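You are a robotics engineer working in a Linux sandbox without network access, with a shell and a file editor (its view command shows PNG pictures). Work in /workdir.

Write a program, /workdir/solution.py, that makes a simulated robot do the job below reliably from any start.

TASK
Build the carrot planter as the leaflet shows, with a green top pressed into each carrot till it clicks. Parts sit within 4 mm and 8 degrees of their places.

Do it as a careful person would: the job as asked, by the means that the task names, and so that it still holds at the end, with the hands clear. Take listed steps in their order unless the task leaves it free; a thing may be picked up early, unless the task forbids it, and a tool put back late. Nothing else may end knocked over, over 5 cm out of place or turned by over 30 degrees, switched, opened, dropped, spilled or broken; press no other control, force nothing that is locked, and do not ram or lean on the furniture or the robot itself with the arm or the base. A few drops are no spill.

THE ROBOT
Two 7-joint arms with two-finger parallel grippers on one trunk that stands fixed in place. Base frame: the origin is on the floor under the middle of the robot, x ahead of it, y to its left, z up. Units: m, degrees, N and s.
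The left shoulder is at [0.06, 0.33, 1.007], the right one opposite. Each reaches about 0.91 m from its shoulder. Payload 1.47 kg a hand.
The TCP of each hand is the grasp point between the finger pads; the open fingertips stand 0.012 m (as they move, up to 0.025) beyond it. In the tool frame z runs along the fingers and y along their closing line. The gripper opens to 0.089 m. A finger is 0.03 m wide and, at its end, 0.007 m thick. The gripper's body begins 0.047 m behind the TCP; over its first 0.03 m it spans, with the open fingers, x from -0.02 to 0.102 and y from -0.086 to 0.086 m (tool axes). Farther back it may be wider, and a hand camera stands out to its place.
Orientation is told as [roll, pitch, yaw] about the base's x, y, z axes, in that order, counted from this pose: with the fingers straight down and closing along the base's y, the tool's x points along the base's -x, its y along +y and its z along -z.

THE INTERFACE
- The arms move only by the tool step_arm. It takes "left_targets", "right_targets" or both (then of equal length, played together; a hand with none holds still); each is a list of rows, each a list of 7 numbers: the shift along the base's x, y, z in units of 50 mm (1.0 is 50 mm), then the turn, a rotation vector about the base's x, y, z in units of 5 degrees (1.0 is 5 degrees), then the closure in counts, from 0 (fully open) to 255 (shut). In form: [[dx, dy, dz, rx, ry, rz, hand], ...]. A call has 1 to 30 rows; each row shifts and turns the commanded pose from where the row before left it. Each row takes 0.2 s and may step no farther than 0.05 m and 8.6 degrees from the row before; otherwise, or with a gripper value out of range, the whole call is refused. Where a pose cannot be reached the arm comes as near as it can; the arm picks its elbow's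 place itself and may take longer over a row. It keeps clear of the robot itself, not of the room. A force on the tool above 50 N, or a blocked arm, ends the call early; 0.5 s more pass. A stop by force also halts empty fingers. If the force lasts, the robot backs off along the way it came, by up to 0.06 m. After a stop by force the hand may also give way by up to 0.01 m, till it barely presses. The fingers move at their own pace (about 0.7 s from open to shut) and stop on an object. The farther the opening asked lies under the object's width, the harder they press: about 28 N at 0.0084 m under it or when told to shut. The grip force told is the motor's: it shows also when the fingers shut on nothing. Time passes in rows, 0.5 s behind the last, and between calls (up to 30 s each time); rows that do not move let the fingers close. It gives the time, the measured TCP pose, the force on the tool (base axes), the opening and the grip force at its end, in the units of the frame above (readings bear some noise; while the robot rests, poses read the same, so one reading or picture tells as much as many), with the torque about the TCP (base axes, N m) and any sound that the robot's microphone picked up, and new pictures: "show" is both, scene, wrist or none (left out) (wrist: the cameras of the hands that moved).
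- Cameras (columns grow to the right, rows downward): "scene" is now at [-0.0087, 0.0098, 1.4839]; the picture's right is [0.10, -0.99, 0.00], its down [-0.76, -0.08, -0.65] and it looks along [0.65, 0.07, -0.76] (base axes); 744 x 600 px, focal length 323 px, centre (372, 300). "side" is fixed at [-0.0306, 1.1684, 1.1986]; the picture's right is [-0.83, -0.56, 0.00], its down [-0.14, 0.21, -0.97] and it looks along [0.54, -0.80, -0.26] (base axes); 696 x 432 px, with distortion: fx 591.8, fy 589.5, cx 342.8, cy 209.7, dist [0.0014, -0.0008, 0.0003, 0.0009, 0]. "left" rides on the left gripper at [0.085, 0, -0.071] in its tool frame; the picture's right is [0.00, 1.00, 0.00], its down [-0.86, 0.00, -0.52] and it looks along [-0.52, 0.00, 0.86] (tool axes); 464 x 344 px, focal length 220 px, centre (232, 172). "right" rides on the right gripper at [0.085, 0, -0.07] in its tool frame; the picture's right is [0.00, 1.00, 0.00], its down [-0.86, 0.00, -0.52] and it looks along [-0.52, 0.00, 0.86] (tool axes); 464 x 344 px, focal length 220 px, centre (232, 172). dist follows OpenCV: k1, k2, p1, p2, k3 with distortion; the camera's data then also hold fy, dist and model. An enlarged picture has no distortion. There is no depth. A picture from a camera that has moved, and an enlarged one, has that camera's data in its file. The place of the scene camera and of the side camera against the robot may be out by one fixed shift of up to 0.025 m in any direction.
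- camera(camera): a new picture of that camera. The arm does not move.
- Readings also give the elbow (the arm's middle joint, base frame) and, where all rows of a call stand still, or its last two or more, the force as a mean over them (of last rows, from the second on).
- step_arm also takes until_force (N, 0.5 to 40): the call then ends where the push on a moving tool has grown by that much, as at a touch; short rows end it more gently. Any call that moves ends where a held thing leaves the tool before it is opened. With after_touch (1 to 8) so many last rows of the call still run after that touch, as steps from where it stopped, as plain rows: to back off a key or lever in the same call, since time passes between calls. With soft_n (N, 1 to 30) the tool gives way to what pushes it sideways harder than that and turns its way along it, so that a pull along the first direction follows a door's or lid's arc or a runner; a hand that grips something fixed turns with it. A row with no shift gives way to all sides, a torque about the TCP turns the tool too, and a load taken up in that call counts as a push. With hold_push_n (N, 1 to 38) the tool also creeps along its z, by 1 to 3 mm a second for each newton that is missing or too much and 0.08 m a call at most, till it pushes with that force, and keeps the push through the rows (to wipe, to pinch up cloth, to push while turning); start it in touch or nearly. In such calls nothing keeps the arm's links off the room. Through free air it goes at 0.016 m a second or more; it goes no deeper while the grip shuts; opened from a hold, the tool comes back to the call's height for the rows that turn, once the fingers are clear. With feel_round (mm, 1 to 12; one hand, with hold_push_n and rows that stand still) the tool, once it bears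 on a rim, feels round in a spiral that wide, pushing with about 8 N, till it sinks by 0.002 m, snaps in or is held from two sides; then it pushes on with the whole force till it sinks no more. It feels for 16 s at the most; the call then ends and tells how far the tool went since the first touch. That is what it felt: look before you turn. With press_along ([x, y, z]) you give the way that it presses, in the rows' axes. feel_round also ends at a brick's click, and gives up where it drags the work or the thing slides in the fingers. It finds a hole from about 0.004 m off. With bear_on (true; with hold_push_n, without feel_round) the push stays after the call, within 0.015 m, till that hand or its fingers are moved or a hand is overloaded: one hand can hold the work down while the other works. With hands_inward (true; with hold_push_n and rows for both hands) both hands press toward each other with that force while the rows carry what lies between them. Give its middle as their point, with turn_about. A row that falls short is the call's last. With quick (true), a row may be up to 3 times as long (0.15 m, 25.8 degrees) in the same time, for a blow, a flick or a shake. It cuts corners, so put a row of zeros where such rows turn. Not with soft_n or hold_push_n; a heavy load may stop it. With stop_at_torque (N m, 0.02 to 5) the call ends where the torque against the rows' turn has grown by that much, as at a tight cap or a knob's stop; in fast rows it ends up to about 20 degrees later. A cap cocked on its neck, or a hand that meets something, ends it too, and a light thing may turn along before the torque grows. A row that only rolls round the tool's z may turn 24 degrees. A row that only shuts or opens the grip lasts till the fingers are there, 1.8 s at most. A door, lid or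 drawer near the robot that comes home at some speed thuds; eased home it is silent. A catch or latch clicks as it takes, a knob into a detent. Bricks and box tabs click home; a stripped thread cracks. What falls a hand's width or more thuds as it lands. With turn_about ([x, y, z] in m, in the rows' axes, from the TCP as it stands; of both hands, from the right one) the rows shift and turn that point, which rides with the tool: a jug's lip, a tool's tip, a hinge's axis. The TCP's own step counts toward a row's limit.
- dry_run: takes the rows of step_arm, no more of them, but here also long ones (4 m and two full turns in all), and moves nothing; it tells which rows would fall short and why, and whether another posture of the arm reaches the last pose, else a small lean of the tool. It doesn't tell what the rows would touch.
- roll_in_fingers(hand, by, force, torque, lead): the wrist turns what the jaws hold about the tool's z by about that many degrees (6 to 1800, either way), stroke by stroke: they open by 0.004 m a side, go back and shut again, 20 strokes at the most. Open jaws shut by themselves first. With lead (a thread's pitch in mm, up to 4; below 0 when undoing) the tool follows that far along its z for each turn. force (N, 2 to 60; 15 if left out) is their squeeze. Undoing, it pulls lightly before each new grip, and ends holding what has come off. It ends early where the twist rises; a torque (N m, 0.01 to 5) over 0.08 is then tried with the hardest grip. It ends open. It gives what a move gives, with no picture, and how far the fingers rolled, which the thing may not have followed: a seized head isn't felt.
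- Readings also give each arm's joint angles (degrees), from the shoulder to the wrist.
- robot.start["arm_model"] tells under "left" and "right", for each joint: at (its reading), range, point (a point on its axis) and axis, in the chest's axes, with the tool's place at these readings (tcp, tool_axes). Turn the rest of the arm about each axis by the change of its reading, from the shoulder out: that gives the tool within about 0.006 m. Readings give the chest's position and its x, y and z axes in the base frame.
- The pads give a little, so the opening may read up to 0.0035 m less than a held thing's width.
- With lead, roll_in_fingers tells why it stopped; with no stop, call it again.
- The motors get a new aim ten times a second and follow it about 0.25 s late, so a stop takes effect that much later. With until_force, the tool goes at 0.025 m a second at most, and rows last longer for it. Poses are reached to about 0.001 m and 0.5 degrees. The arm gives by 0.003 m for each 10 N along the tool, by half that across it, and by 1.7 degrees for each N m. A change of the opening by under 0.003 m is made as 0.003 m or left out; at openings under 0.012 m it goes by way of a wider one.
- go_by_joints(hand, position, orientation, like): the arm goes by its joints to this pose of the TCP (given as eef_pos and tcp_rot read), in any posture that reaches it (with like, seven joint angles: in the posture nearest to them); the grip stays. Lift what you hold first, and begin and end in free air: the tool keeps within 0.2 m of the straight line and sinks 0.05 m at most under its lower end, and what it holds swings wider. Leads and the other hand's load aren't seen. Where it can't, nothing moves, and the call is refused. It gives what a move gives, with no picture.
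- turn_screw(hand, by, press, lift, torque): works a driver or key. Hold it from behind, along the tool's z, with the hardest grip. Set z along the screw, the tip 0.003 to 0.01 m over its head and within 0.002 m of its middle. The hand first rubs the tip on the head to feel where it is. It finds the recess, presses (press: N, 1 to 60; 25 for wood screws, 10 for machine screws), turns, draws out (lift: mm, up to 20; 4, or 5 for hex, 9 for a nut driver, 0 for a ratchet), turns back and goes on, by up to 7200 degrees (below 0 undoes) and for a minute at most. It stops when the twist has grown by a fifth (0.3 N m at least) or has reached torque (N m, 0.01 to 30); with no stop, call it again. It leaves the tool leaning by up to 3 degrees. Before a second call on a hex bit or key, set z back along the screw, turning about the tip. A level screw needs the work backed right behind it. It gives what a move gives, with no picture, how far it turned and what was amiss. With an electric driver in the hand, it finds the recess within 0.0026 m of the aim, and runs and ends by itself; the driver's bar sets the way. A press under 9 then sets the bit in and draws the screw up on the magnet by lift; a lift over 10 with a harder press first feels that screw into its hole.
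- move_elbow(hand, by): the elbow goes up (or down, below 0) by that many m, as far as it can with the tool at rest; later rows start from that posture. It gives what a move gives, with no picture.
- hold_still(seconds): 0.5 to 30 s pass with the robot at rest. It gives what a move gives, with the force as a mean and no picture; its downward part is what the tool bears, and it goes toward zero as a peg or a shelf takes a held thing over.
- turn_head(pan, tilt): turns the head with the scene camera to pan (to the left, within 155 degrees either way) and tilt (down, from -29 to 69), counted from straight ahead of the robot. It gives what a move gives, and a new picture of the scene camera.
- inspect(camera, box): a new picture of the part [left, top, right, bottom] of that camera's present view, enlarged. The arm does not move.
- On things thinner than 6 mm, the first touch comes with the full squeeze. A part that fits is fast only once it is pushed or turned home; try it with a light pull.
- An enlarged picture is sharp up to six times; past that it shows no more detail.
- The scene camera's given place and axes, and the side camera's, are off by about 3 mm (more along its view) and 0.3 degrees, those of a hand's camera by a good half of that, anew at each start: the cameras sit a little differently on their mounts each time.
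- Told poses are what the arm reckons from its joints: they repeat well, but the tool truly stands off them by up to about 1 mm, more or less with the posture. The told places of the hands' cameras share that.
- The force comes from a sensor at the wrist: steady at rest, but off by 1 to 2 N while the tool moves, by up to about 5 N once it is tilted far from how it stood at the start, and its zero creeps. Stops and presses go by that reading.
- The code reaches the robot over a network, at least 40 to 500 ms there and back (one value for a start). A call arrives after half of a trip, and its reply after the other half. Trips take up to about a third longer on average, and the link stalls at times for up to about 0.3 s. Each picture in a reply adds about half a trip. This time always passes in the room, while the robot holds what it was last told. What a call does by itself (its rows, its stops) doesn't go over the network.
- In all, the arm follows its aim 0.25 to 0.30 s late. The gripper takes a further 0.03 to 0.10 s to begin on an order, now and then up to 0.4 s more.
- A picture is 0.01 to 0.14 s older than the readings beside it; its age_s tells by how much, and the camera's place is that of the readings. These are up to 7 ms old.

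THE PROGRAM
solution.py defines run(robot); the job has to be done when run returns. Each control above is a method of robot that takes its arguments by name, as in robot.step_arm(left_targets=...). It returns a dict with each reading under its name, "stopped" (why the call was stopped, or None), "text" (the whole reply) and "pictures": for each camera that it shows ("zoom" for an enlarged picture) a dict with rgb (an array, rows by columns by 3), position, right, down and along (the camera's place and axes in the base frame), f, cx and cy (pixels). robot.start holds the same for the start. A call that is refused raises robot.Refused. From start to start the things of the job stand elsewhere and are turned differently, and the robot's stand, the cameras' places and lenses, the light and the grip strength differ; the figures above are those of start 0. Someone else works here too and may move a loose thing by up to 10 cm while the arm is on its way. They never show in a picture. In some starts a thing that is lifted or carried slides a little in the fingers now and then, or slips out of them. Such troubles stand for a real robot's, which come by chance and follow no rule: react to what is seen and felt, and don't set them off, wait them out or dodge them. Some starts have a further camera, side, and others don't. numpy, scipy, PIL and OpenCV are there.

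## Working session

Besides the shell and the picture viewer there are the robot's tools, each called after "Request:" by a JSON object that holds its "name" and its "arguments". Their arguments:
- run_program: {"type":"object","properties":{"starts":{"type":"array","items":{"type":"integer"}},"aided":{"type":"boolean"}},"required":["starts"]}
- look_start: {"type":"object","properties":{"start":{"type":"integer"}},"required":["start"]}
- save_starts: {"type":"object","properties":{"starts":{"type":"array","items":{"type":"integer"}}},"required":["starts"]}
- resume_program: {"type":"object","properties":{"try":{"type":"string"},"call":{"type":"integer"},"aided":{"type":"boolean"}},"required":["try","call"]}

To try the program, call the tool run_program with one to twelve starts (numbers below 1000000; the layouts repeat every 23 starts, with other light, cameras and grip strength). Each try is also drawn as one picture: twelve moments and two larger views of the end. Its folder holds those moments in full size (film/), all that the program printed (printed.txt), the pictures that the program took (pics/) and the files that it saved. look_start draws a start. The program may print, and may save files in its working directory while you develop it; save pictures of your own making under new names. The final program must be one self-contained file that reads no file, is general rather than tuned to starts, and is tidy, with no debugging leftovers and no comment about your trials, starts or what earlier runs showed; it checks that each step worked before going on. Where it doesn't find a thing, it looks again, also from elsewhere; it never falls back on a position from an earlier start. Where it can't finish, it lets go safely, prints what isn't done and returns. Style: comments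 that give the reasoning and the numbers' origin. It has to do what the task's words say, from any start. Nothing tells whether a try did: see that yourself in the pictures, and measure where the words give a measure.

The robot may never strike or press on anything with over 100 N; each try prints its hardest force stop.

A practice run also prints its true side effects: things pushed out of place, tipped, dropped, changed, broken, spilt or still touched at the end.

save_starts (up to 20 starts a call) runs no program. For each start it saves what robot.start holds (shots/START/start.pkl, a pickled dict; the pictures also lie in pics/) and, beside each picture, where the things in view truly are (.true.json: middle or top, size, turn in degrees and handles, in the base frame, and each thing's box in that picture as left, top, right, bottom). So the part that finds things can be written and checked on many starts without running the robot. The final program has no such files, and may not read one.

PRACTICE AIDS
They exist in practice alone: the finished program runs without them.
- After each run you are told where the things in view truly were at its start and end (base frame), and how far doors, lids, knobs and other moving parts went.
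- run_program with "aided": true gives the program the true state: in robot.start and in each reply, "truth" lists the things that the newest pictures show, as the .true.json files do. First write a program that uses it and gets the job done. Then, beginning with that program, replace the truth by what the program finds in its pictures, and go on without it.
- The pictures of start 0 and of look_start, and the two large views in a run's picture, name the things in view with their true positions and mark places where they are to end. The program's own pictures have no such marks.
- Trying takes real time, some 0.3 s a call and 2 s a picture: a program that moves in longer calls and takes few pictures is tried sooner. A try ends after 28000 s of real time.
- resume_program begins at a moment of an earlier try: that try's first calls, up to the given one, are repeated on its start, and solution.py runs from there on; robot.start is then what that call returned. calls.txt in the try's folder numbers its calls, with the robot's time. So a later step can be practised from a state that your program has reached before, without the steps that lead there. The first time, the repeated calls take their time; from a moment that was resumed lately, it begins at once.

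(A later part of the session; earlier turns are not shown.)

```bash
cd /workdir && cat src/70_job.py
```

```text
# ----------------------------------------------------------------------------------------------------------
# Taking a part and putting it in
# ----------------------------------------------------------------------------------------------------------

# The wrist's force reading errs by up to 2 N in motion, so this is the lightest touch that can be told.
TOUCH = 2.5
# Holes and grooves catch a part from just under 1 mm off. A miss is mostly due to the arm's scatter, so the
# middle is tried several times, and only then spots around it.
AROUND = np.vstack([np.zeros((5, 3)), circle(0, 0, 0.8, 0, 6)[[0, 3, 1, 4, 2, 5]], circle(0, 0, 1.8, 0, 12)[1::2]])


def settle(rig, hand, T):
    if not rig.glide(hand, T, 5, until_force=8):
        raise Setback(f"the {hand} hand met something")


def go_to(rig, hand, chain, opening):
    """Takes a hand, with its jaws set, to the first of some postures."""
    rig.make_room(hand, chain)
    rig.jaws(hand, opening)
    rig.travel(hand, chain[0])


def look_again(rig, hand, part):
    """A last close look before a part is touched, since someone may have moved it."""
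    points = apply(part.T, part.kind.points)
    expected = raised(part.T, max(0, np.max(ground(points, -3) - points[:, 2])))
    views = look_at(rig, (hand, "scene"), points)
    if not recognise(rig, part, views, spread((2, 2, 0.5), (1, 1, 4)), expected):
        found = search(part.kind, views, rig.others(part), [part.T])
        part.T, part.doubtful = part.T if found is None else found, True
        raise Setback(f"the {part.kind.name} is not where it was")


def look_after(rig, hand, part, expected):
    """Finds how a part has come to lie that the hand has just left."""
    views = look_at(rig, (hand, "scene"), apply(expected, part.kind.points))
    found = search(part.kind, views, rig.others(part), [expected])
    part.T = expected if found is None else found
    if found is None:
        raise Setback(f"the {part.kind.name} isn't seen where it was left")
    note("laid", part, part.T, 1); say("   off", np.round(difference(part.T, expected), 1))


def shove(rig, move):
    """Nudges a part out of a corner with the shut fingertips. A part this light slides with well under 5 N."""
    part, hand, planned, tip = move.part, move.hand, move.part.T, apply(move.start, fingertip(0) * EZ)
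    go_to(rig, hand, move.chain, 0)
    look_again(rig, hand, part)
    part.shoves += 1
    start = pose((apply(part.T @ inv(planned), tip) - tip) * (1, 1, 0)) @ move.start
    settle(rig, hand, backed(start, 35))
    rig.glide(hand, start, 1.6, until_force=TOUCH)
    say("short by", (inv(start) @ rig.tool(hand))[:3, 3].round(1), rig.force(hand).round(1))
    if difference(rig.tool(hand), start)[0] < 3:
        rig.glide(hand, pose(move.stroke) @ start, 2.5, until_force=5)
    settle(rig, hand, backed(pose(-5 * unit(move.stroke)) @ rig.aim(hand), APPROACH))
    look_after(rig, hand, part, move.goal)


def take(rig, move):
    """Grasps and lifts the part. Returns False, with nothing touched, if a closer look calls for another grasp."""
    part, hand, pinch = move.part, move.hand, move.pinch
    go_to(rig, hand, np.vstack(move.chains), pinch.width + 2 * pinch.play)
    look_again(rig, hand, part)
    if leans(part) != (pinch in RAISING):
        return False
    lying = levelled(part) @ move.turn
    # The grasp may shift a little on the pads if the hand has more room so, or has met something.
    shifts = np.array(list(itertools.product((0, -1.5, 1.5), (0, -0.7, 0.7, -1.4, 1.4), (0, -1))))
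    tools = lying @ move.grasp @ pose(shifts)
    costs = tightness(tools, pinch.width, pinch.play, rig.scenery(part)) + np.abs(shifts) @ (0.6, 0.9, 1.2)
    if costs.min() == np.inf:
        return False
    settle(rig, hand, backed(tools[costs.argmin()], 30))
    for _ in range(3):
        tool = tools[costs.argmin()]
        settle(rig, hand, backed(tool, 22))
        unloaded = rig.force(hand)
        rig.glide(hand, tool, 1.6, until_force=TOUCH)
        say("short by", (inv(tool) @ rig.tool(hand))[:3, 3].round(1), rig.force(hand).round(1), shifts[costs.argmin()])
        if difference(rig.tool(hand), tool)[0] < 3:
            break
        away = (tools - tool)[:, :2, 3]
        costs += 4 * ramp(np.linalg.norm(away, axis=1), 2, 0.5) - away @ (rig.force(hand) - unloaded)[:2]
    else:
        raise Setback(f"the fingers met something on their way to the {part.kind.name}")
    rig.jaws(hand, 0)
    say("gripped", rig.opening(hand), pinch.width, rig.force(hand).round(1))
    # The pads give by up to 3.5 mm.
    if not max(EMPTY, pinch.width - 4.5) < rig.opening(hand) < pinch.width + 3:
        rig.jaws(hand, pinch.width + 2 * pinch.play)
        raise Setback(f"the jaws haven't closed well on the {part.kind.name}")
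    rig.held[hand], rig.snapped, move.origin = (part, inv(rig.tool(hand)) @ lying), False, lying
    if not rig.glide(hand, raised(tool, LIFT), 5, until_force=20):
        raise Setback(f"the {part.kind.name} is stuck")
    say("lifted", rig.opening(hand))
    if gaps(part.solids, KIT.solids) < 3:
        rig.lower(hand, -30, 5, until_force=20)
    return True


def measure(rig, move, slack):
    """Finds how the part sits in the hand, if it has shifted by about `slack`; else by searching more widely.

    It may slide along the pads and turn about their closing line. Flat faces can't rock between them.
    """
    part, hand = move.part, move.hand
    views = look_at(rig, CAMERAS, apply(part.T, part.kind.points))
    R, pivot, results = np.kron(np.eye(2), rig.tool(hand)[:3, :3]), apply(part.T, move.pinch.spot), []
    for size in (slack, 3 * slack, 7):
        rock = 0.15 if move.pinch.flat else size
        prior = R @ spread((size, 0.5, size), (rock, 2.5 * size, rock)) @ R.T
        results.append(fit_lengthwise(part.kind, part.T, views, rig.scenery(part), prior, pivot))
        if results[-1][1] > 0.65:
            break
    T, share = max(results, key=lambda result: result[1])
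    note(f"in hand {len(views)}v {len(results)}", part, T, share)
    if share < 0.4:
        raise Setback(f"the {part.kind.name} can't be made out in the hand")
    part.T, rig.held[hand] = T, (part, inv(rig.tool(hand)) @ T)
    if part.kind is TOP:
        # A carrot stands loosely, so its hole is measured in the same views.
        carrot = rig.occupant(PLACES[CARROT][[place is move.place for place in PLACES[TOP]].index(True)])
        T, _, share = fit(CARROT, carrot.place, views, rig.scenery(carrot), spread((1, 1, 0.5), 0.6))
        say("   crown", apply(T, 100 * EZ).round(1), share)
        if share > 0.5:
            move.goal = pose(apply(T, 100 * EZ) - 10 * EZ, move.goal[:3, :3])


def enter(rig, move, offset):
    """Lowers the part into its place by feel. Returns False if it meets something on the way."""
    part, hand, entry = move.part, move.hand, HANDLING[move.part.kind].entry
    goal, seat = pose(offset) @ move.goal, rig.held[hand][1]
    heights = part.kind.corners @ goal[2, :3]
    foot = part.kind.corners[heights < heights.min() + 0.5]

    def height():
        return (part.T - goal)[2] @ np.append(foot.mean(0), 1)

    rig.trim(hand, raised(goal, entry + 2) @ inv(seat), apply(seat, foot))
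    unloaded = rig.force(hand)[2]
    free = rig.lower(hand, height() - entry + 4.5, 0.6, until_force=TOUCH)
    say("ENTER", free, offset[:2].round(1), height() - entry, rig.force(hand)[2] - unloaded)
    if not free or rig.force(hand)[2] > unloaded + 1.2:
        return False
    # If the hand goes all the way down, it aims a little deeper, in order to feel the bottom.
    for force in (4, 8):
        if height() < move.slide + 6 or rig.glide(hand, raised(goal, move.slide + 4) @ inv(seat), 3, until_force=force):
            rig.glide(hand, raised(goal, move.slide or -3) @ inv(seat), 0.8, until_force=force)
        say("down", height(), move.slide, rig.force(hand).round(1))
        if height() < move.slide + 3.5:
            return True
    return False


def let_go(rig, hand, release):
    """Opens each finger by `release` and draws the hand back."""
    rig.held.clear()
    rig.jaws(hand, rig.opening(hand) + 1 + 2 * release)
    settle(rig, hand, backed(rig.aim(hand), APPROACH))


def put(rig, move):
    """Carries the part to its place and lowers it in, while the free hand watches from the side."""
    part, hand, handling = move.part, move.hand, HANDLING[move.part.kind]
    rig.travel(hand, move.chains[1][2])
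    # The hand's own camera tells least about what lies square to the closing line.
    closing, mouth = rig.tool(hand)[:3, 1], move.place[:3, 3] + handling.entry * EZ
    rig.aim_camera(OTHER[hand], mouth + np.outer((3, HOVER), EZ), 260,
                   lambda outward: 6 * (1 - np.abs(outward @ closing)), (part,))
    measure(rig, move, 2.5)
    snapshot(rig)
    for offset in AROUND:
        for _ in range(3):
            if np.max(difference(inv(rig.held[hand][1]), move.grasp)) > 2.5:
                adapt(rig, move)
                say("adapted", move.slide)
            above = raised(pose(offset) @ move.goal, handling.entry + 3)
            if difference(above, part.T)[1] > 20:
                rig.lower(hand, -10, 5)
                rig.travel(hand, move.chains[1][2])
            rig.glide(hand, above @ inv(rig.held[hand][1]), 4, until_force=4)
            measure(rig, move, 0.8)
            if np.max(difference(above, part.T)) < 2.5:
                break
        if difference(above, part.T)[0] > 6:
            raise Setback(f"something is in the way of the {part.kind.name}")
        if enter(rig, move, offset):
            break
        rig.lower(hand, part.middle[2] - apply(above, part.kind.middle)[2], 5)
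    else:
        raise Setback(f"the {part.kind.name} doesn't go in")
    let_go(rig, hand, handling.release)
    part.T = move.goal
    confirm(rig, part, look_at(rig, CAMERAS, apply(part.T, part.kind.points)), move.goal)


def set_down(rig, hand, tool, release):
    """Lowers the hand toward a pose until the part touches, and lets go."""
    if rig.glide(hand, raised(tool, 12), 5, until_force=4):
        rig.glide(hand, tool, 1.6, until_force=TOUCH)
    let_go(rig, hand, release)


def lay(rig, move):
    """Puts the part down on a free spot and looks how it has come to lie."""
    part, hand = move.part, move.hand
    rig.travel(hand, move.chains[1][2])
    set_down(rig, hand, raised(move.goal @ move.grasp, move.slide), 4)
    look_after(rig, hand, part, move.goal)


def press(rig, top):
    """Takes a top by its faces, which turns it into line, and pushes on its collar with the fingertips."""
    # The jaws must close across the planter, so the hand can only lean along it. Until the click, the collar ends
    # 15 mm above the place, and the fingertips have to pass over it.
    R = np.vstack(rot(EX, np.arange(-40, 41, 10))[:, None] @ [axes(-EZ, side * EY) for side in (-1, 1)])
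    heights = 18 + 7 * np.abs(R[:, 1, 2] / R[:, 2, 2])
    tools, obstacles = backed(top.place @ pose(heights[:, None] * EZ, R), fingertip(8)), rig.scenery(top)
    costs, options = tightness(tools, 8, 17, obstacles) + tightness(tools, 8, 0, obstacles), []
    for hand, i in itertools.product(HANDS, np.flatnonzero(costs < np.inf)):
        chain, cost = way_cost(rig, hand, tools[i], 10, 42, obstacles, rig.joints(hand))
        options.append((costs[i] + cost + len(top.tries) * RANDOM.random(), hand, tools[i], chain))
    cost, hand, tool, chain = min(options, key=lambda option: option[0], default=(np.inf,) * 4)
    if cost == np.inf:
        raise Setback("no hand can press the top")
    top.tries.append((hand, None))
    say("press", hand, cost, angle(tool[:3, 2], -EZ))
    go_to(rig, hand, chain, 42)
    settle(rig, hand, tool)
    rig.jaws(hand, 0)
    if not 4 < rig.opening(hand) < 11:
        top.place, top.doubtful = None, rig.opening(hand) < EMPTY
        raise Setback(f"the jaws shut to {rig.opening(hand):.0f} mm on the top")
    # The arm is springy, so the push grows by a few newtons a step, to beyond the 35 N that a push fit may need.
    # It also bends sideways under the load, which is evened out by giving way to the sideways force.
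    unloaded, push = rig.force(hand), np.zeros(3)
    for _ in range(25):
        if rig.snapped or push[2] > 39:
            top.clicked = True
            break
        rig.glide(hand, pose([*(0.3 * push[:2]), -2.5]) @ rig.aim(hand), 1.3)
        push = rig.force(hand) - unloaded
        say("push", rig.opening(hand), (rig.tool(hand) - tool)[:3, 3].round(1), push.round(1))
    rig.glide(hand, pose(np.append(tool[:2, 3], rig.tool(hand)[2, 3]), tool[:3, :3]), 3)
    let_go(rig, hand, 4)
    confirm(rig, top, look_at(rig, CAMERAS, apply(top.place, TOP.points)), top.place)
    if not top.clicked:
        raise Setback("the top hasn't clicked home")


# ----------------------------------------------------------------------------------------------------------
# The job
# ----------------------------------------------------------------------------------------------------------

def withdraw(rig, hand):
    """Brings a hand out into free air: upward if it holds a part, else opened and the way that has most room."""
    if hand in rig.held:
        for _ in range(5):
            if gaps(rig.held[hand][0].solids, rig.scenery(rig.held[hand][0])) < 12:
                rig.lower(hand, -20, 5, until_force=20)
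        return
    if rig.closure[hand] == 255:
        rig.jaws(hand, rig.opening(hand) + 7)
    tool, solids = rig.tool(hand), hand_solids(rig.opening(hand))
    if gaps(placed(tool, solids), rig.scenery()) < 15:
        ways = np.array([np.linspace(tool, end, 6) for end in (backed(tool, APPROACH), raised(tool, APPROACH))])
        rig.glide(hand, ways[gaps(placed(ways, solids), rig.scenery(), 1).sum(1).argmax(), -1], 5, until_force=15)


def set_down_here(rig, hand):
    """Sets a held part down on whatever is under it."""
    rig.lower(hand, rig.tool(hand)[2, 3] - TABLE_Z, 3, until_force=TOUCH)
    let_go(rig, hand, 4)


def free_hands(rig, move):
    """After a setback: a part that is still held goes back to where it was taken from, if there is a way."""
    for hand in HANDS:
        withdraw(rig, hand)
    for hand, (part, seat) in list(rig.held.items()):
        obstacles, (_, grasped, above) = rig.scenery(part), rig.frames(hand, move.chains[0])[4]
        for _ in range(5):
            if gaps(placed(above @ seat, part.kind.solids), obstacles) < 5:
                above = raised(above, 20)
        chain, cost = rig.posture(hand, [above, grasped], obstacles, move.chains[0][2])
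        rig.rest(OTHER[hand])
        if rig.follow(hand, chain[0] if cost < np.inf else move.chains[0][2]):
            set_down(rig, hand, move.origin @ inv(seat), move.pinch.play)
        else:
            set_down_here(rig, hand)


def loose_tops(rig):
    return [part for part in rig.parts if part.kind is TOP and part.place is not None and not part.clicked]


def check_planter(rig):
    """Takes the hands away and looks whether the tops and the sign still stand in their places."""
    for hand in HANDS:
        rig.rest(hand)
    views = [rig.photograph("scene", rectangle(0, -30, 40, 150, 110))]
    for part in rig.parts:
        if part.kind in (TOP, SIGN):
            # One view tells little about depth, so the fit may hardly move the part: it is there or it isn't.
            confirm(rig, part, views, part.T, 0.3)


def build(rig):
    """Does one step after the other. After any setback it frees the hands and looks at everything afresh."""
    move, setbacks, unsure = None, 0, True
    unsure = UNSURE or not RESUME  # dev
    # The 16 parts take about 25 moves, counting those that are laid aside first.
    for _ in range(100):
        try:
            if unsure:
                free_hands(rig, move)
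                if setbacks > 24:
                    return
                take_stock(rig, min(setbacks / 3, 1))
                unsure = False
            snapshot(rig)
            for top in loose_tops(rig):
                press(rig, top)
                snapshot(rig)
            if not open_places(rig):
                check_planter(rig)
                return
            kind = open_places(rig)[0][0]
            move = choose(rig, kind)
            if not move:
                for part in rig.parts:
                    part.tries.clear()
                raise Setback(f"no {kind.name} is seen that can be taken")
            announce(rig, move)
            move.part.tries.append((move.hand, move.pinch))
            if isinstance(move, Shove):
                shove(rig, move)
            elif take(rig, move):
                (lay if move.place is None else put)(rig, move)
            else:
                continue
            move.part.tries.clear()
        except Setback as setback:
            print(f"Setback: {setback}")
            unsure, setbacks = True, setbacks + 1


def clear_away(rig):
    """Sets down what is still held and folds the arms up."""
    for hand in list(rig.held):
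        set_down_here(rig, hand)
    for hand in HANDS:
        rig.rest(hand)


def run(robot):
    rig = Rig(robot, [Part(kind, pose(SLOTS[kind][i]) if kind in SLOTS else None)
                      for kind, places in PLACES.items() for i in range(len(places))])
    try:
        find_kit(rig)
        build(rig)
        clear_away(rig)
    except Setback as setback:
        print(f"Stopped: {setback}")
    undone = [f"{kind.name} not put in" for kind, _ in open_places(rig)]
    undone += ["top not pressed home"] * len(loose_tops(rig))
    print("Not done: " + ", ".join(undone) if undone else "The planter is built.")
```

```bash
cd /workdir && cat src/60_plan.py
```

```text
# ----------------------------------------------------------------------------------------------------------
# Choosing a grasp that suits both where a part lies and where it is to go
# ----------------------------------------------------------------------------------------------------------

# The hand comes in along its fingers from this far, lifts a part by this much, and halts this far over a mouth.
APPROACH, LIFT, HOVER = 55.0, 50.0, 28.0


class Pinch:
    """All the ways of closing the jaws across one spot of a part, as tool poses in the part's frame.

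    The hand may swing round the closing line, and the spot may lie on the pads at several depths behind the
    fingertips and offsets from their middle. `cost` tells how unwelcome the pinch is, `play` how much wider
    the jaws stand on each side as they come. A `rough` pinch only serves to bring the part into the open; in a
    `flat` one the part can't rock between the pads.
    """

    def __init__(self, spot, closing, width, depths, offsets=(0,), cost=0.0, play=5.0, rough=False, flat=False):
        self.spot, self.width, self.play, self.rough, self.flat = np.array(spot, float), width, play, rough, flat
        swing, depth, offset = np.array(list(itertools.product(range(36), depths, offsets)), float).T
        R = rot(closing, 10 * swing) @ axes(closing, EY if abs(closing[0]) > 0.5 else EX)[:, [1, 2, 0]]
        on_pad = np.column_stack([offset, 0 * offset, fingertip(width) - depth])
        self.grasps = pose(self.spot - np.einsum("nij,nj->ni", R, on_pad), R).reshape(36, -1, 4, 4)
        self.costs = (cost + 8 / depth + (offset / 8) ** 2).reshape(36, -1)


class Handling:
    """How a kind of part is handled.

    `turns` leave it as good as before, `entry` is how deep it goes into its place, `slide` how much of that
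    it may slide on its own where the fingers can't follow, and `release` how far each finger then opens.
    """

    def __init__(self, pinches, turns, entry, slide, release):
        self.pinches, self.turns = pinches, turns
        self.entry, self.slides, self.release = entry, np.linspace(0, slide, int(slide / 3) + 2), release


def top_pinches():
    """A top goes in held across its leaves or by their faces.

    Where it is hemmed in, it is first brought out: by a slanting pinch on the leaves, by its length, across
    its collar, or by the collar's rim, which is all that stands above a lying top's faces. The pads' friction
    of 0.5 holds up to 26 degrees off the line between their touching points. The slants stay well within
    that, or the top would be squeezed out like a pip.
    """
    depths, offsets = (2, 3.5, 5), (-11, -6, 0, 6, 11)
    rough = functools.partial(Pinch, play=3, rough=True)
    return ([Pinch((0, 0, 45), EY, 32, depths + (9,), offsets, play=3), Pinch((0, 0, 38), EX, 8, (12,), flat=True)]
            + [rough((0, slant / 20, 40), rot(EX, slant) @ EY, 33, depths, (-4, 0, 4), cost=2) for slant in (-18, 18)]
            + [rough((0, 0, 30), rot(EX, slant) @ EZ, 60, depths, (-6, 0, 6), cost=4) for slant in (-10, 0, 10)]
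            + [rough((0, 0, 11.5), EY, 14, depths, (-11, 11), cost=4)]
            + [rough((x, 0, 11.5), EZ, 3, (3,), offsets, cost=6, play=4.5) for x in (-6.2, 6.2)])


# Jaws that close from wide open raise a leaning side panel about its foot. Their tips pass 3 mm over the base.
RAISING = [Pinch((0, y, 32), EX, 6, (13,), cost=abs(y) / 20, play=41, flat=True) for y in (0, 40)]
# With the corner of its pads, a slanting hand still gets at the edges of a board that lies flat.
TO_CORNER = (-12.5, -7, 0, 7, 12.5)
HANDLING = {
    SIDE_PANEL: Handling([Pinch((0, y, 40), EX, 6, (13,), cost=abs(y) / 20, play=7, flat=True) for y in (0, 40)]
                         + [Pinch((0, y, 27), EZ, 54, (2, 6), TO_CORNER, 8 + y / 20, rough=y > 40)
                            for y in (0, 40, 100)],
                         SIDE_PANEL.same, POST_Z - BASE_Z, 52, 4),
    END_PANEL: Handling([Pinch((0, 0, 49), EX, 6, (5,), play=6, flat=True),
                         Pinch((0, 0, 46), EY, 38.8, (2, 6), TO_CORNER, cost=6, play=4),
                         Pinch((0, 0, 27), EZ, 54, (2, 6), TO_CORNER, cost=6, play=4, rough=True),
                         Pinch((0, 10, 27), EX, 6, (8,), cost=2, flat=True, rough=True)],
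                        END_PANEL.same, POST_Z - BASE_Z, 40, 4),
    SOIL: Handling([Pinch((0, y, 4), EX, 58, (3, 8), cost=y / 15, flat=True, rough=y > 42) for y in (0, 42, 100)],
                   SOIL.same, 12, 6, 4),
    CARROT: Handling([Pinch((0, 0, 86), EY, 29, (5, 10), (-8, 0, 8), play=4)]
                     + [Pinch((0, 0, z), EY, width, (3, 6), (-10, 0, 10), 3 + abs(z - 55) / 20, 3.5, True)
                        for z, width in ((15, 17.5), (32, 22.5), (50, 26), (88, 29))],
                     pose(R=rot(EZ, np.arange(0, 360, 15))), 70, 12, 2.5),
    TOP: Handling(top_pinches(), TOP.same, 10, 2, 2),
    SIGN: Handling([Pinch((0, 0, 112), EX, 10, (13,), flat=True), Pinch((0, 0, 106), EY, 72, (2, 10), cost=2)]
                   + [Pinch((0, 0, 62), closing, 10, (3, 10), cost=1, flat=True) for closing in (EX, EY)]
                   + [Pinch((0, y, z), closing, width, (2, 5), TO_CORNER, 6, rough=True) for y, z, closing, width
                      in ((0, 106, EY, 72), (0, 60, EY, 10), (0, 30, EY, 10), (26, 106, EZ, 42))],
                   SIGN.same, SOCKET_Z - BASE_Z, 4, 4)}


def tightness(tools, width, play, obstacles):
    """The cost of putting the hand at each of the poses with its jaws a little open; infinite if it won't fit.

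    The first two obstacles are the table and the mat, which the fingertips may all but touch.
    """
    costs = np.full(tools.shape[:-2], np.inf)
    fits = tools[..., 2, 2] < 0.2
    total = angle(tools[fits][:, :3, 2], -EZ) / 20
    for solids, others, least, ample in ((finger_solids(width + 2 * play), obstacles[2:], 0.5, 4),
                                         (palm_solids(width + 2 * play), obstacles, 2, 14),
                                         (finger_solids(width + 2 * play), obstacles[:2], -0.7, -0.6),
                                         (finger_solids(width), obstacles[:2], -0.7, 0.5)):
        if not fits.any():
            return costs
        gap = gaps(placed(tools[fits], solids), others, ample)
        fits[fits], total = gap > least, (total + 4 * ramp(gap, ample, least) ** 2)[gap > least]
    costs[fits] = total
    return costs


@dataclasses.dataclass
class Move:
    """A way to bring a part to a goal: into a place of the planter or, if `place` is None, onto a free spot.

    The tool goes to `part.T @ turn @ grasp` and later to `slide` above `goal @ grasp`. `chains` are the
    arm's postures at these two ends, as way_cost gives them.
    """
    part: Part
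    hand: str
    pinch: Pinch
    turn: np.ndarray
    grasp: np.ndarray
    goal: np.ndarray
    slide: float
    place: np.ndarray
    chains: list
    cost: float
    origin: np.ndarray = None


def backed(T, distance):
    return T @ pose(-distance * EZ)


def leans(part):
    """Whether a side panel stands with a long edge on the mat, too slanted for a finger to get under either face.

    Below 27 degrees, the pads' friction would keep it from being raised.
    """
    _, y, z = np.abs(part.T[2, :3])
    return part.kind is SIDE_PANEL and y < 0.05 and 0.47 < z < 0.85 and abs(part.middle[2] - 27 * z - 2) < 5


def levelled(part):
    """The pose to grasp a part by. A lying carrot or top may be rolled about its length; the jaws needn't be.

    A panel that lies flat may seem to slope by up to 4 degrees, which would take one finger over its edge. One
    that leans is grasped where it will stand once it is raised.
    """
    x, y, z = part.T[2, :3]
    if abs(z) < 0.7 and (part.kind is CARROT or part.kind is TOP and abs(y) < 0.17):
        return part.kind.at(part.middle, axes(part.T[:3, 2], np.copysign(1, x) * EZ))
    if np.hypot(y, z) < 0.08 and part.kind in (SIDE_PANEL, END_PANEL):
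        return part.kind.at(part.middle, axes(part.T[:3, 2] * (1, 1, 0), x * EZ))
    if leans(part):
        return pose((part.middle - np.copysign(18, z) * part.T[:3, 2]) * (1, 1, 0), axes(EZ, part.T[:3, 0]))
    return part.T


def reach_cost(rig, hand, tools):
    """A quick guess at how hard the tool poses are to reach."""
    length = stretch(hand, inv(rig.calibration.base) @ tools)
    return np.where(length > 642, np.inf, 4 * ramp(length, 570, 640))


def way_cost(rig, hand, tool, rise, opening, obstacles, near):
    """Postures for the tool's pose, drawn back and raised; and their cost, if the hand is free between them."""
    passed = np.array([T for share in (0.15, 0.35, 0.65, 1)
                       for T in (backed(tool, share * APPROACH), raised(tool, share * rise))])
    # The pose drawn back is reached by go_by_joints, which ends up to 2 mm off.
    room = gaps(placed(passed, hand_solids(opening)), obstacles, 4)
    if room.min() < 0.3 or room[-2] < 3:
        return None, np.inf
    return rig.posture(hand, [backed(tool, APPROACH), tool, raised(tool, rise)], obstacles, near)


def plan(rig, part, goals, place, ignored):
    """The cheapest Move that brings the part to one of the goal poses, or None.

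    All grasps are first priced by the room around the hand. The arm's postures take longer to work out, so
    they are priced only for the cheapest grasp of the moment, until one stays the cheapest. The more often
    a part has been tried, the more chance has a say, and a pinch that has failed twice with one hand is barred.
    """
    handling, obstacles, aside = HANDLING[part.kind], rig.scenery(part, *ignored), place is None
    ends = [levelled(part) @ handling.turns, (np.array(goals)[:, None] @ handling.turns).reshape(-1, 4, 4)]
    slides = (0, 2, 5, 9) if aside else handling.slides
    rises = LIFT, (LIFT if aside else handling.entry + HOVER)
    rows, room, slid, tools = [], [[], []], [], []
    for pinch in RAISING if leans(part) else handling.pinches:
        if pinch.rough and not aside:
            continue
        palm, fingers = (gaps(placed(pinch.grasps, solids(pinch.width)), part.kind.solids)
                         for solids in (palm_solids, finger_solids))
        costs = np.where((palm > 3) & (fingers > -1.5), pinch.costs, np.inf)
        picks = ends[0][:, None, None] @ pinch.grasps
        chance = min(len(part.tries), 3) * (RANDOM.uniform(1, 3) + RANDOM.uniform(0, 2, (36, 1)))
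        costs = costs + chance + tightness(picks, pinch.width, pinch.play, obstacles)
        swings, variants = np.nonzero(costs.min(0) < np.inf)
        puts = ends[1][:, None] @ pinch.grasps[swings, variants]
        put_costs, heights = np.full(puts.shape[:2], np.inf), np.zeros(puts.shape[:2])
        for slide in slides:
            worth = put_costs > 0.3 * slide
            again = np.full(worth.shape, np.inf)
            again[worth] = tightness(raised(puts[worth], slide), pinch.width, handling.release, obstacles) + 0.3 * slide
            heights[again < put_costs], put_costs = slide, np.minimum(again, put_costs)
        rows += [(pinch, pinch.grasps[s, v], len(tools) + s) for s, v in zip(swings, variants)]
        tools += list(pinch.grasps[:, 0])
        room[0].append(costs[:, swings, variants])
        room[1].append(put_costs)
        slid.append(heights)
    if not rows:
        return None
    room, slid, group = [np.hstack(costs) for costs in room], np.hstack(slid), [row[2] for row in rows]
    # Grasps that differ only by the spot on the pads share their postures.
    guessed = [2.5 + np.array([reach_cost(rig, hand, end[:, None] @ tools) for hand in HANDS]) for end in ends]
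    priced, chains = [np.full(guess.shape, np.nan) for guess in guessed], {}
    barred = np.array([[part.tries.count((hand, row[0])) > 1 for row in rows] for hand in HANDS])
    for step in range(250):
        costs = [room[e] + np.where(np.isnan(priced[e]), guessed[e] + 0.04 * step, priced[e])[:, :, group]
                 for e in (0, 1)]
        totals = np.where(barred, np.inf, costs[0].min(1) + costs[1].min(1))
        h, row = np.unravel_index(totals.argmin(), totals.shape)
        if totals[h, row] == np.inf:
            break
        (pinch, grasp, g), hand, chosen = rows[row], HANDS[h], [cost[h, :, row].argmin() for cost in costs]
        for e, i in enumerate(chosen):
            if np.isnan(priced[e][h, i, g]):
                slide, near = (slid[i, row], chains[0, h, chosen[0], g][2]) if e else (0, rig.joints(hand))
                chains[e, h, i, g], priced[e][h, i, g] = way_cost(
                    rig, hand, raised(ends[e][i] @ grasp, slide), rises[e] - slide,
                    pinch.width + 2 * (handling.release if e else pinch.play), obstacles, near)
                break
        else:
            return Move(part, hand, pinch, handling.turns[chosen[0]], grasp, ends[1][chosen[1]], slid[chosen[1], row],
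                        place, [chains[e, h, i, g] for e, i in enumerate(chosen)], totals[h, row])
    return None


def open_spots(rig, part, near):
    """A few free spots near a point to lay a part on, in easy reach and with its upper end toward a shoulder.

    The mat is preferred, for parts stand out better there than on the table's wood.
    """
    spots = np.pad(grid(np.arange(-225, 40, 15.0), np.arange(-540, 541, 20.0)).reshape(-1, 2), ((0, 0), (0, 1)))
    shoulders = apply(rig.calibration.base, [SHOULDER[hand] for hand in HANDS])
    toward = (shoulders[np.linalg.norm(spots[:, None] - shoulders, axis=2).argmin(1)] - spots)[:, :2]
    lying = part.kind.rests[np.argmin([np.ptp((part.kind.corners @ R.T)[:, 2]) for R in part.kind.rests])]
    chosen = []
    for swerve in (0, -50, 50, -90, 90):
        R = rot(EZ, np.degrees(np.arctan2(toward[:, 1], toward[:, 0])) + swerve) @ lying
        poses = pose(spots - R @ part.kind.middle, R)
        points = part.kind.corners @ R.swapaxes(1, 2) + poses[:, None, :3, 3]
        levels = ground(points + 20 * unit(points - spots[:, None]))
        poses[:, 2, 3] += levels[:, 0] - points[..., 2].min(1)
        room = gaps(placed(poses, part.kind.solids), rig.scenery(part)[2:], 45)
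        costs = (np.abs(np.linalg.norm(toward, axis=1) - 500) / 50 + np.linalg.norm(spots - near, axis=1) / 150
                 + 6 * ramp(room, 45, 10) - levels[:, 0] / 2 + RANDOM.uniform(0, 0.3, len(spots)))
        costs[(np.ptp(levels, axis=1) > 0) | (room < 10) | (points[..., 0].min(1) < -250)] = np.inf
        chosen += [poses[costs.argmin()]] * bool(costs.min() < np.inf)
    return chosen


def cheapest(moves):
    return min(filter(None, moves), key=lambda move: move.cost, default=None)


def plan_in(rig, part, *ignored):
    """The Move that brings a part to the next open place of its kind, or None."""
    place = next(place for kind, place in open_places(rig) if kind is part.kind)
    # A top may go in askew: the jaws that press it home turn it into line.
    return plan(rig, part, place @ pose(R=rot(EZ, np.arange(-45, 46, 15) if part.kind is TOP else [0])), place, ignored)


def plan_aside(rig, part, *ignored):
    """The Move that lays a part on a spot from which it can go in, or None."""
    for near in (part.middle, (-100, MIDDLE_Y, 0)):
        spots = open_spots(rig, part, near)
        move = plan(rig, part, spots, None, ignored) if spots else None
        if move and plan_in(rig, Part(part.kind, move.goal), part):
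            return move
    return None


@dataclasses.dataclass
class Shove:
    """A push on a part with the shut fingertips, by `stroke` from the tool pose `start`."""
    part: Part
    hand: str
    start: np.ndarray
    stroke: np.ndarray
    goal: np.ndarray
    chain: np.ndarray
    cost: float
    pinch = None


def sift(price, costs, *rows):
    """Adds a price to the costs of some rows, and drops those that are then out of the question."""
    costs = costs + price(*rows) if len(costs) else costs
    return [column[costs < np.inf] for column in (costs, *rows)]


def random_pushes(rig, hand, part, obstacles, count=60000):
    """Pushes that meet the part and for which the hand has room: their costs, first tool poses, and strokes."""
    def meets(tools, ways):
        before, after = (gaps(placed(pose(step * unit(ways)) @ tools, finger_solids(0)), part.solids, 3)
                         for step in (0, 15))
        return np.where((before > 2.5) & (after < -1.5), 0, np.inf)

    def room(tools, *more):
        return reach_cost(rig, hand, tools) + tightness(tools, 0, 0, np.concatenate([obstacles, MAT[None], *more]))

    headings = rot(EZ, RANDOM.uniform(0, 360, 3 * count)).reshape(3, -1, 3, 3)
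    R, ways = headings[0] @ rot(EY, 180 - 65 * RANDOM.random(count) ** 1.5) @ headings[1], headings[2] @ EX
    # A part that lies alongside something only gets out lengthwise, so a good share of the pushes go that way.
    length = part.T[:3, np.ptp(part.kind.corners, axis=0).argmax()]
    ways[::3] = unit(np.outer(ways[::3] @ length, length * (1, 1, 0)) + 0.05 * ways[::3])
    spots = apply(part.T, RANDOM.choice(part.kind.skin[0], count))
    # Half of these aim at its hind end, which is only a small share of a long part's surface.
    along = spots @ length
    spots[::6] += np.outer(np.where(ways @ length > 0, along.min(), along.max()) - along, length)[::6]
    tips = spots - 20 * ways + RANDOM.normal(0, (7, 7, 0), (count, 3))
    # The fingertips go nearly down to the ground or, over racks and blocks, only a little below some spot of the part.
    floor = ground(tips) + RANDOM.uniform(1.5, 4, count)
    floor = np.where(RANDOM.random(count) < 0.5, floor, np.maximum(floor, tips[:, 2] - 5))
    tips[:, 2] = floor + np.abs(R[:, 2, :2]) @ (15.5, 7)
    pushes = np.zeros(count), backed(pose(tips, R), fingertip(0)), ways
    for price in (lambda tools, _: reach_cost(rig, hand, tools), meets, lambda tools, _: room(tools, part.solids)):
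        pushes = sift(price, *pushes)
    if not len(pushes[0]):
        return pushes
    # Few poses may be left, so each is tried with many strokes.
    costs, starts, ways = (np.resize(column, (4000, *column.shape[1:])) for column in pushes)
    ways = np.einsum("nij,nj->ni", rot(EZ, RANDOM.normal(0, RANDOM.choice((3, 40), len(ways)))), ways)
    pushes = sift(meets, costs, starts, ways * RANDOM.uniform(20, 35 + part.kind.radius, (len(ways), 1)))
    for share in (1, 0.6, 0.3):
        pushes = sift(lambda tools, strokes: room(pose(share * strokes) @ tools) / 3, *pushes)
    chosen = np.argsort(pushes[0] + RANDOM.uniform(0, 40, len(pushes[0])))[:200]
    return [column[chosen] for column in pushes]


def pushed(part, starts, strokes, obstacles):
    """Where each push leaves a part, and whether it jams on the way.

    In small steps the part slides and swings out of the fingers, which also drag it along a little, and then
    out of whatever it has met.
    """
    skin, T, worst = part.kind.skin[0], pose(0 * strokes) @ part.T, 0
    near = obstacles[1:][gaps(obstacles[1:, None], part.solids, 150) < 30 + part.kind.radius]
    probes, gyration = circle(0, 0, 3, 0, 8), 0.5 * part.kind.radius
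    bedding = depths(apply(part.T, skin), near).clip(min=0) if len(near) else 0
    for share in np.linspace(0, 1, 50):
        tools = inv(pose(share * strokes) @ starts)
        for sunk, allowed, drag in ((lambda points: depths(apply(tools, points), finger_solids(0)), 0, 0.6),
                                    (lambda points: depths(points, near) + 0 * points[..., 0], bedding, 0)):
            points = apply(T, skin)
            deep, centres = (sunk(points) - allowed).clip(min=0), points.mean(1)
            spots = points[np.arange(len(T)), deep.argmax(1)]
            ways = unit(drag * unit(strokes) - unit(sunk(spots[:, None] + probes).clip(min=-9) @ probes))
            levers = np.cross(spots - centres, ways)[:, 2] / gyration
            steps = deep.max(1) / (1 + levers ** 2)
            T = pose(centres + steps[:, None] * ways, spin(2, steps * levers / gyration)) @ pose(-centres) @ T
            worst = np.maximum(worst, deep.max(1))
    return T, worst > 2 + np.linalg.norm(strokes, axis=1) / 40


def remoteness(rig, kind, poses):
    """For each pose, how far the part is from the nearer shoulder."""
    return cdist(apply(poses, kind.points).mean(1), apply(rig.calibration.base, list(SHOULDER.values()))).min(1)


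def openness(rig, kind, poses, obstacles):
    """For each pose, the mean room around the part and where a hand would be. Being in easy reach counts, too."""
    points = apply(poses, kind.points)
    above = points.mean(1)[:, None] + np.vstack([circle(-20, 0, 50, 50, 8), circle(-50, 0, 80, 100, 12)])
    room = sum(np.clip(-depths(spots, obstacles[2:]), 0, 50).mean(1) for spots in (points, above))
    return room - 0.05 * remoteness(rig, kind, poses).clip(min=700)


def plan_shove(rig, hand, part):
    """Of many random pushes, the one after which a part is the easiest to take, or at least lies more openly."""
    obstacles, shoves = rig.scenery(part), []
    costs, starts, strokes = random_pushes(rig, hand, part, obstacles)
    if not len(costs):
        return None
    ends, jams = pushed(part, starts, strokes, obstacles)
    gain = openness(rig, part.kind, ends, obstacles) - openness(rig, part.kind, part.T[None], obstacles)
    ease = 40 - 25 * np.tanh(gain / 8)
    for pinch in HANDLING[part.kind].pinches:
        tools = np.vstack(levelled(part) @ part.kind.same[:, None] @ pinch.grasps[::2, pinch.costs[0].argmin()])
        now, then = (tightness(T, pinch.width, pinch.play + 3, obstacles) + reach_cost(rig, hand, T)
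                     for T in (tools, ends[:, None] @ inv(part.T) @ tools))
        # A grasp that seems to have room already has been found useless.
        ease = np.minimum(ease, np.where(now < np.inf, np.inf, then).min(1) + pinch.costs.min())
    costs += ease + 30 * jams + np.linalg.norm(strokes, axis=1) / 30
    # No part is to get near the table's front edge, even if it goes along for the whole stroke; or out of reach.
    now, swung, carried = (apply(T, part.kind.points)[..., 0].min(-1) for T in (part.T, ends, pose(strokes) @ part.T))
    costs += np.where(np.minimum(swung, carried) < min(now - 2, -265), np.inf, 20 * ramp(swung, -220, -270))
    costs += 0.6 * np.subtract(*(remoteness(rig, part.kind, T).clip(min=800) for T in (ends, part.T[None])))
    if part.kind is CARROT:
        # A carrot rests on its belly, 64 mm from its tip. If that drops off the mat, it may roll off the table, so
        # this is a last resort. It may also roll along with the fingers instead of swinging out of them.
        now, *then = ((MAT[:2, 4] - np.abs((T @ (0, 0, 64, 1))[..., :2] - MAT[:2, 3])).min(-1).clip(max=20)
                      for T in (part.T, ends, pose(strokes) @ part.T))
        costs += 50 * 0.75 ** part.shoves * (now > -3) * ramp(np.array(then), now, min(now - 5, 0)).sum(0)
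    for i in np.argsort(costs)[:10]:
        end = pose(strokes[i]) @ starts[i]
        way = [backed(starts[i], APPROACH), starts[i], end, backed(end, APPROACH)]
        chain, cost = rig.posture(hand, way, obstacles, rig.joints(hand))
        if costs[i] + cost < np.inf and gaps(placed(np.array(way), hand_solids(0)), obstacles).min() > 0:
            shoves.append(Shove(part, hand, starts[i], strokes[i], ends[i], chain, costs[i] + cost))
    return cheapest(shoves)


def choose(rig, kind):
    """The next Move for a kind of part: straight to its place, else into the open, else a neighbour out of the way."""
    loose = [part for part in rig.parts if part.place is None and part.T is not None]
    wanted = [part for part in loose if part.kind is kind]
    # Twenty pushes carry a part farther than the mat is deep, so more of them won't help.
    worth_a_push = [part for part in wanted if part.shoves < 20]

    def near(other, distance):
        return [part for part in wanted if other.kind is not kind and gaps(other.solids, part.solids, 200) < distance]

    return (cheapest(plan_in(rig, part) for part in wanted)
            or cheapest(plan_aside(rig, part) for part in wanted)
            or cheapest(plan_aside(rig, other) for other in loose
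                        if any(plan_aside(rig, part, other) for part in near(other, 150)))
            or cheapest(plan_shove(rig, hand, part) for hand in HANDS for part in (worth_a_push * 3)[:5])
            or cheapest(plan_aside(rig, other) for other in loose if near(other, 40)))


def adapt(rig, move):
    """Works out the end of a Move anew for the way in which the part really sits in the hand."""
    handling, obstacles = HANDLING[move.part.kind], rig.scenery(move.part)
    goals, slides = move.goal @ handling.turns, handling.slides
    tools = pose(slides[:, None] * EZ) @ goals[:, None] @ inv(rig.held[move.hand][1])
    costs = tightness(tools, move.pinch.width, handling.release, obstacles) + 0.3 * slides
    for i in sorted(range(len(goals)), key=lambda i: difference(goals[i], move.goal)[1]):
        j = costs[i].argmin()
        if costs[i, j] < np.inf:
            chain, cost = way_cost(rig, move.hand, tools[i, j], handling.entry + HOVER - slides[j],
                                   move.pinch.width + 2 * handling.release, obstacles, rig.joints(move.hand))
            if cost < np.inf:
                move.goal, move.slide, move.chains[1] = goals[i], slides[j], chain
                move.grasp = inv(rig.held[move.hand][1])
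                return
    raise Setback(f"the {move.part.kind.name} sits too awry in the fingers")
```

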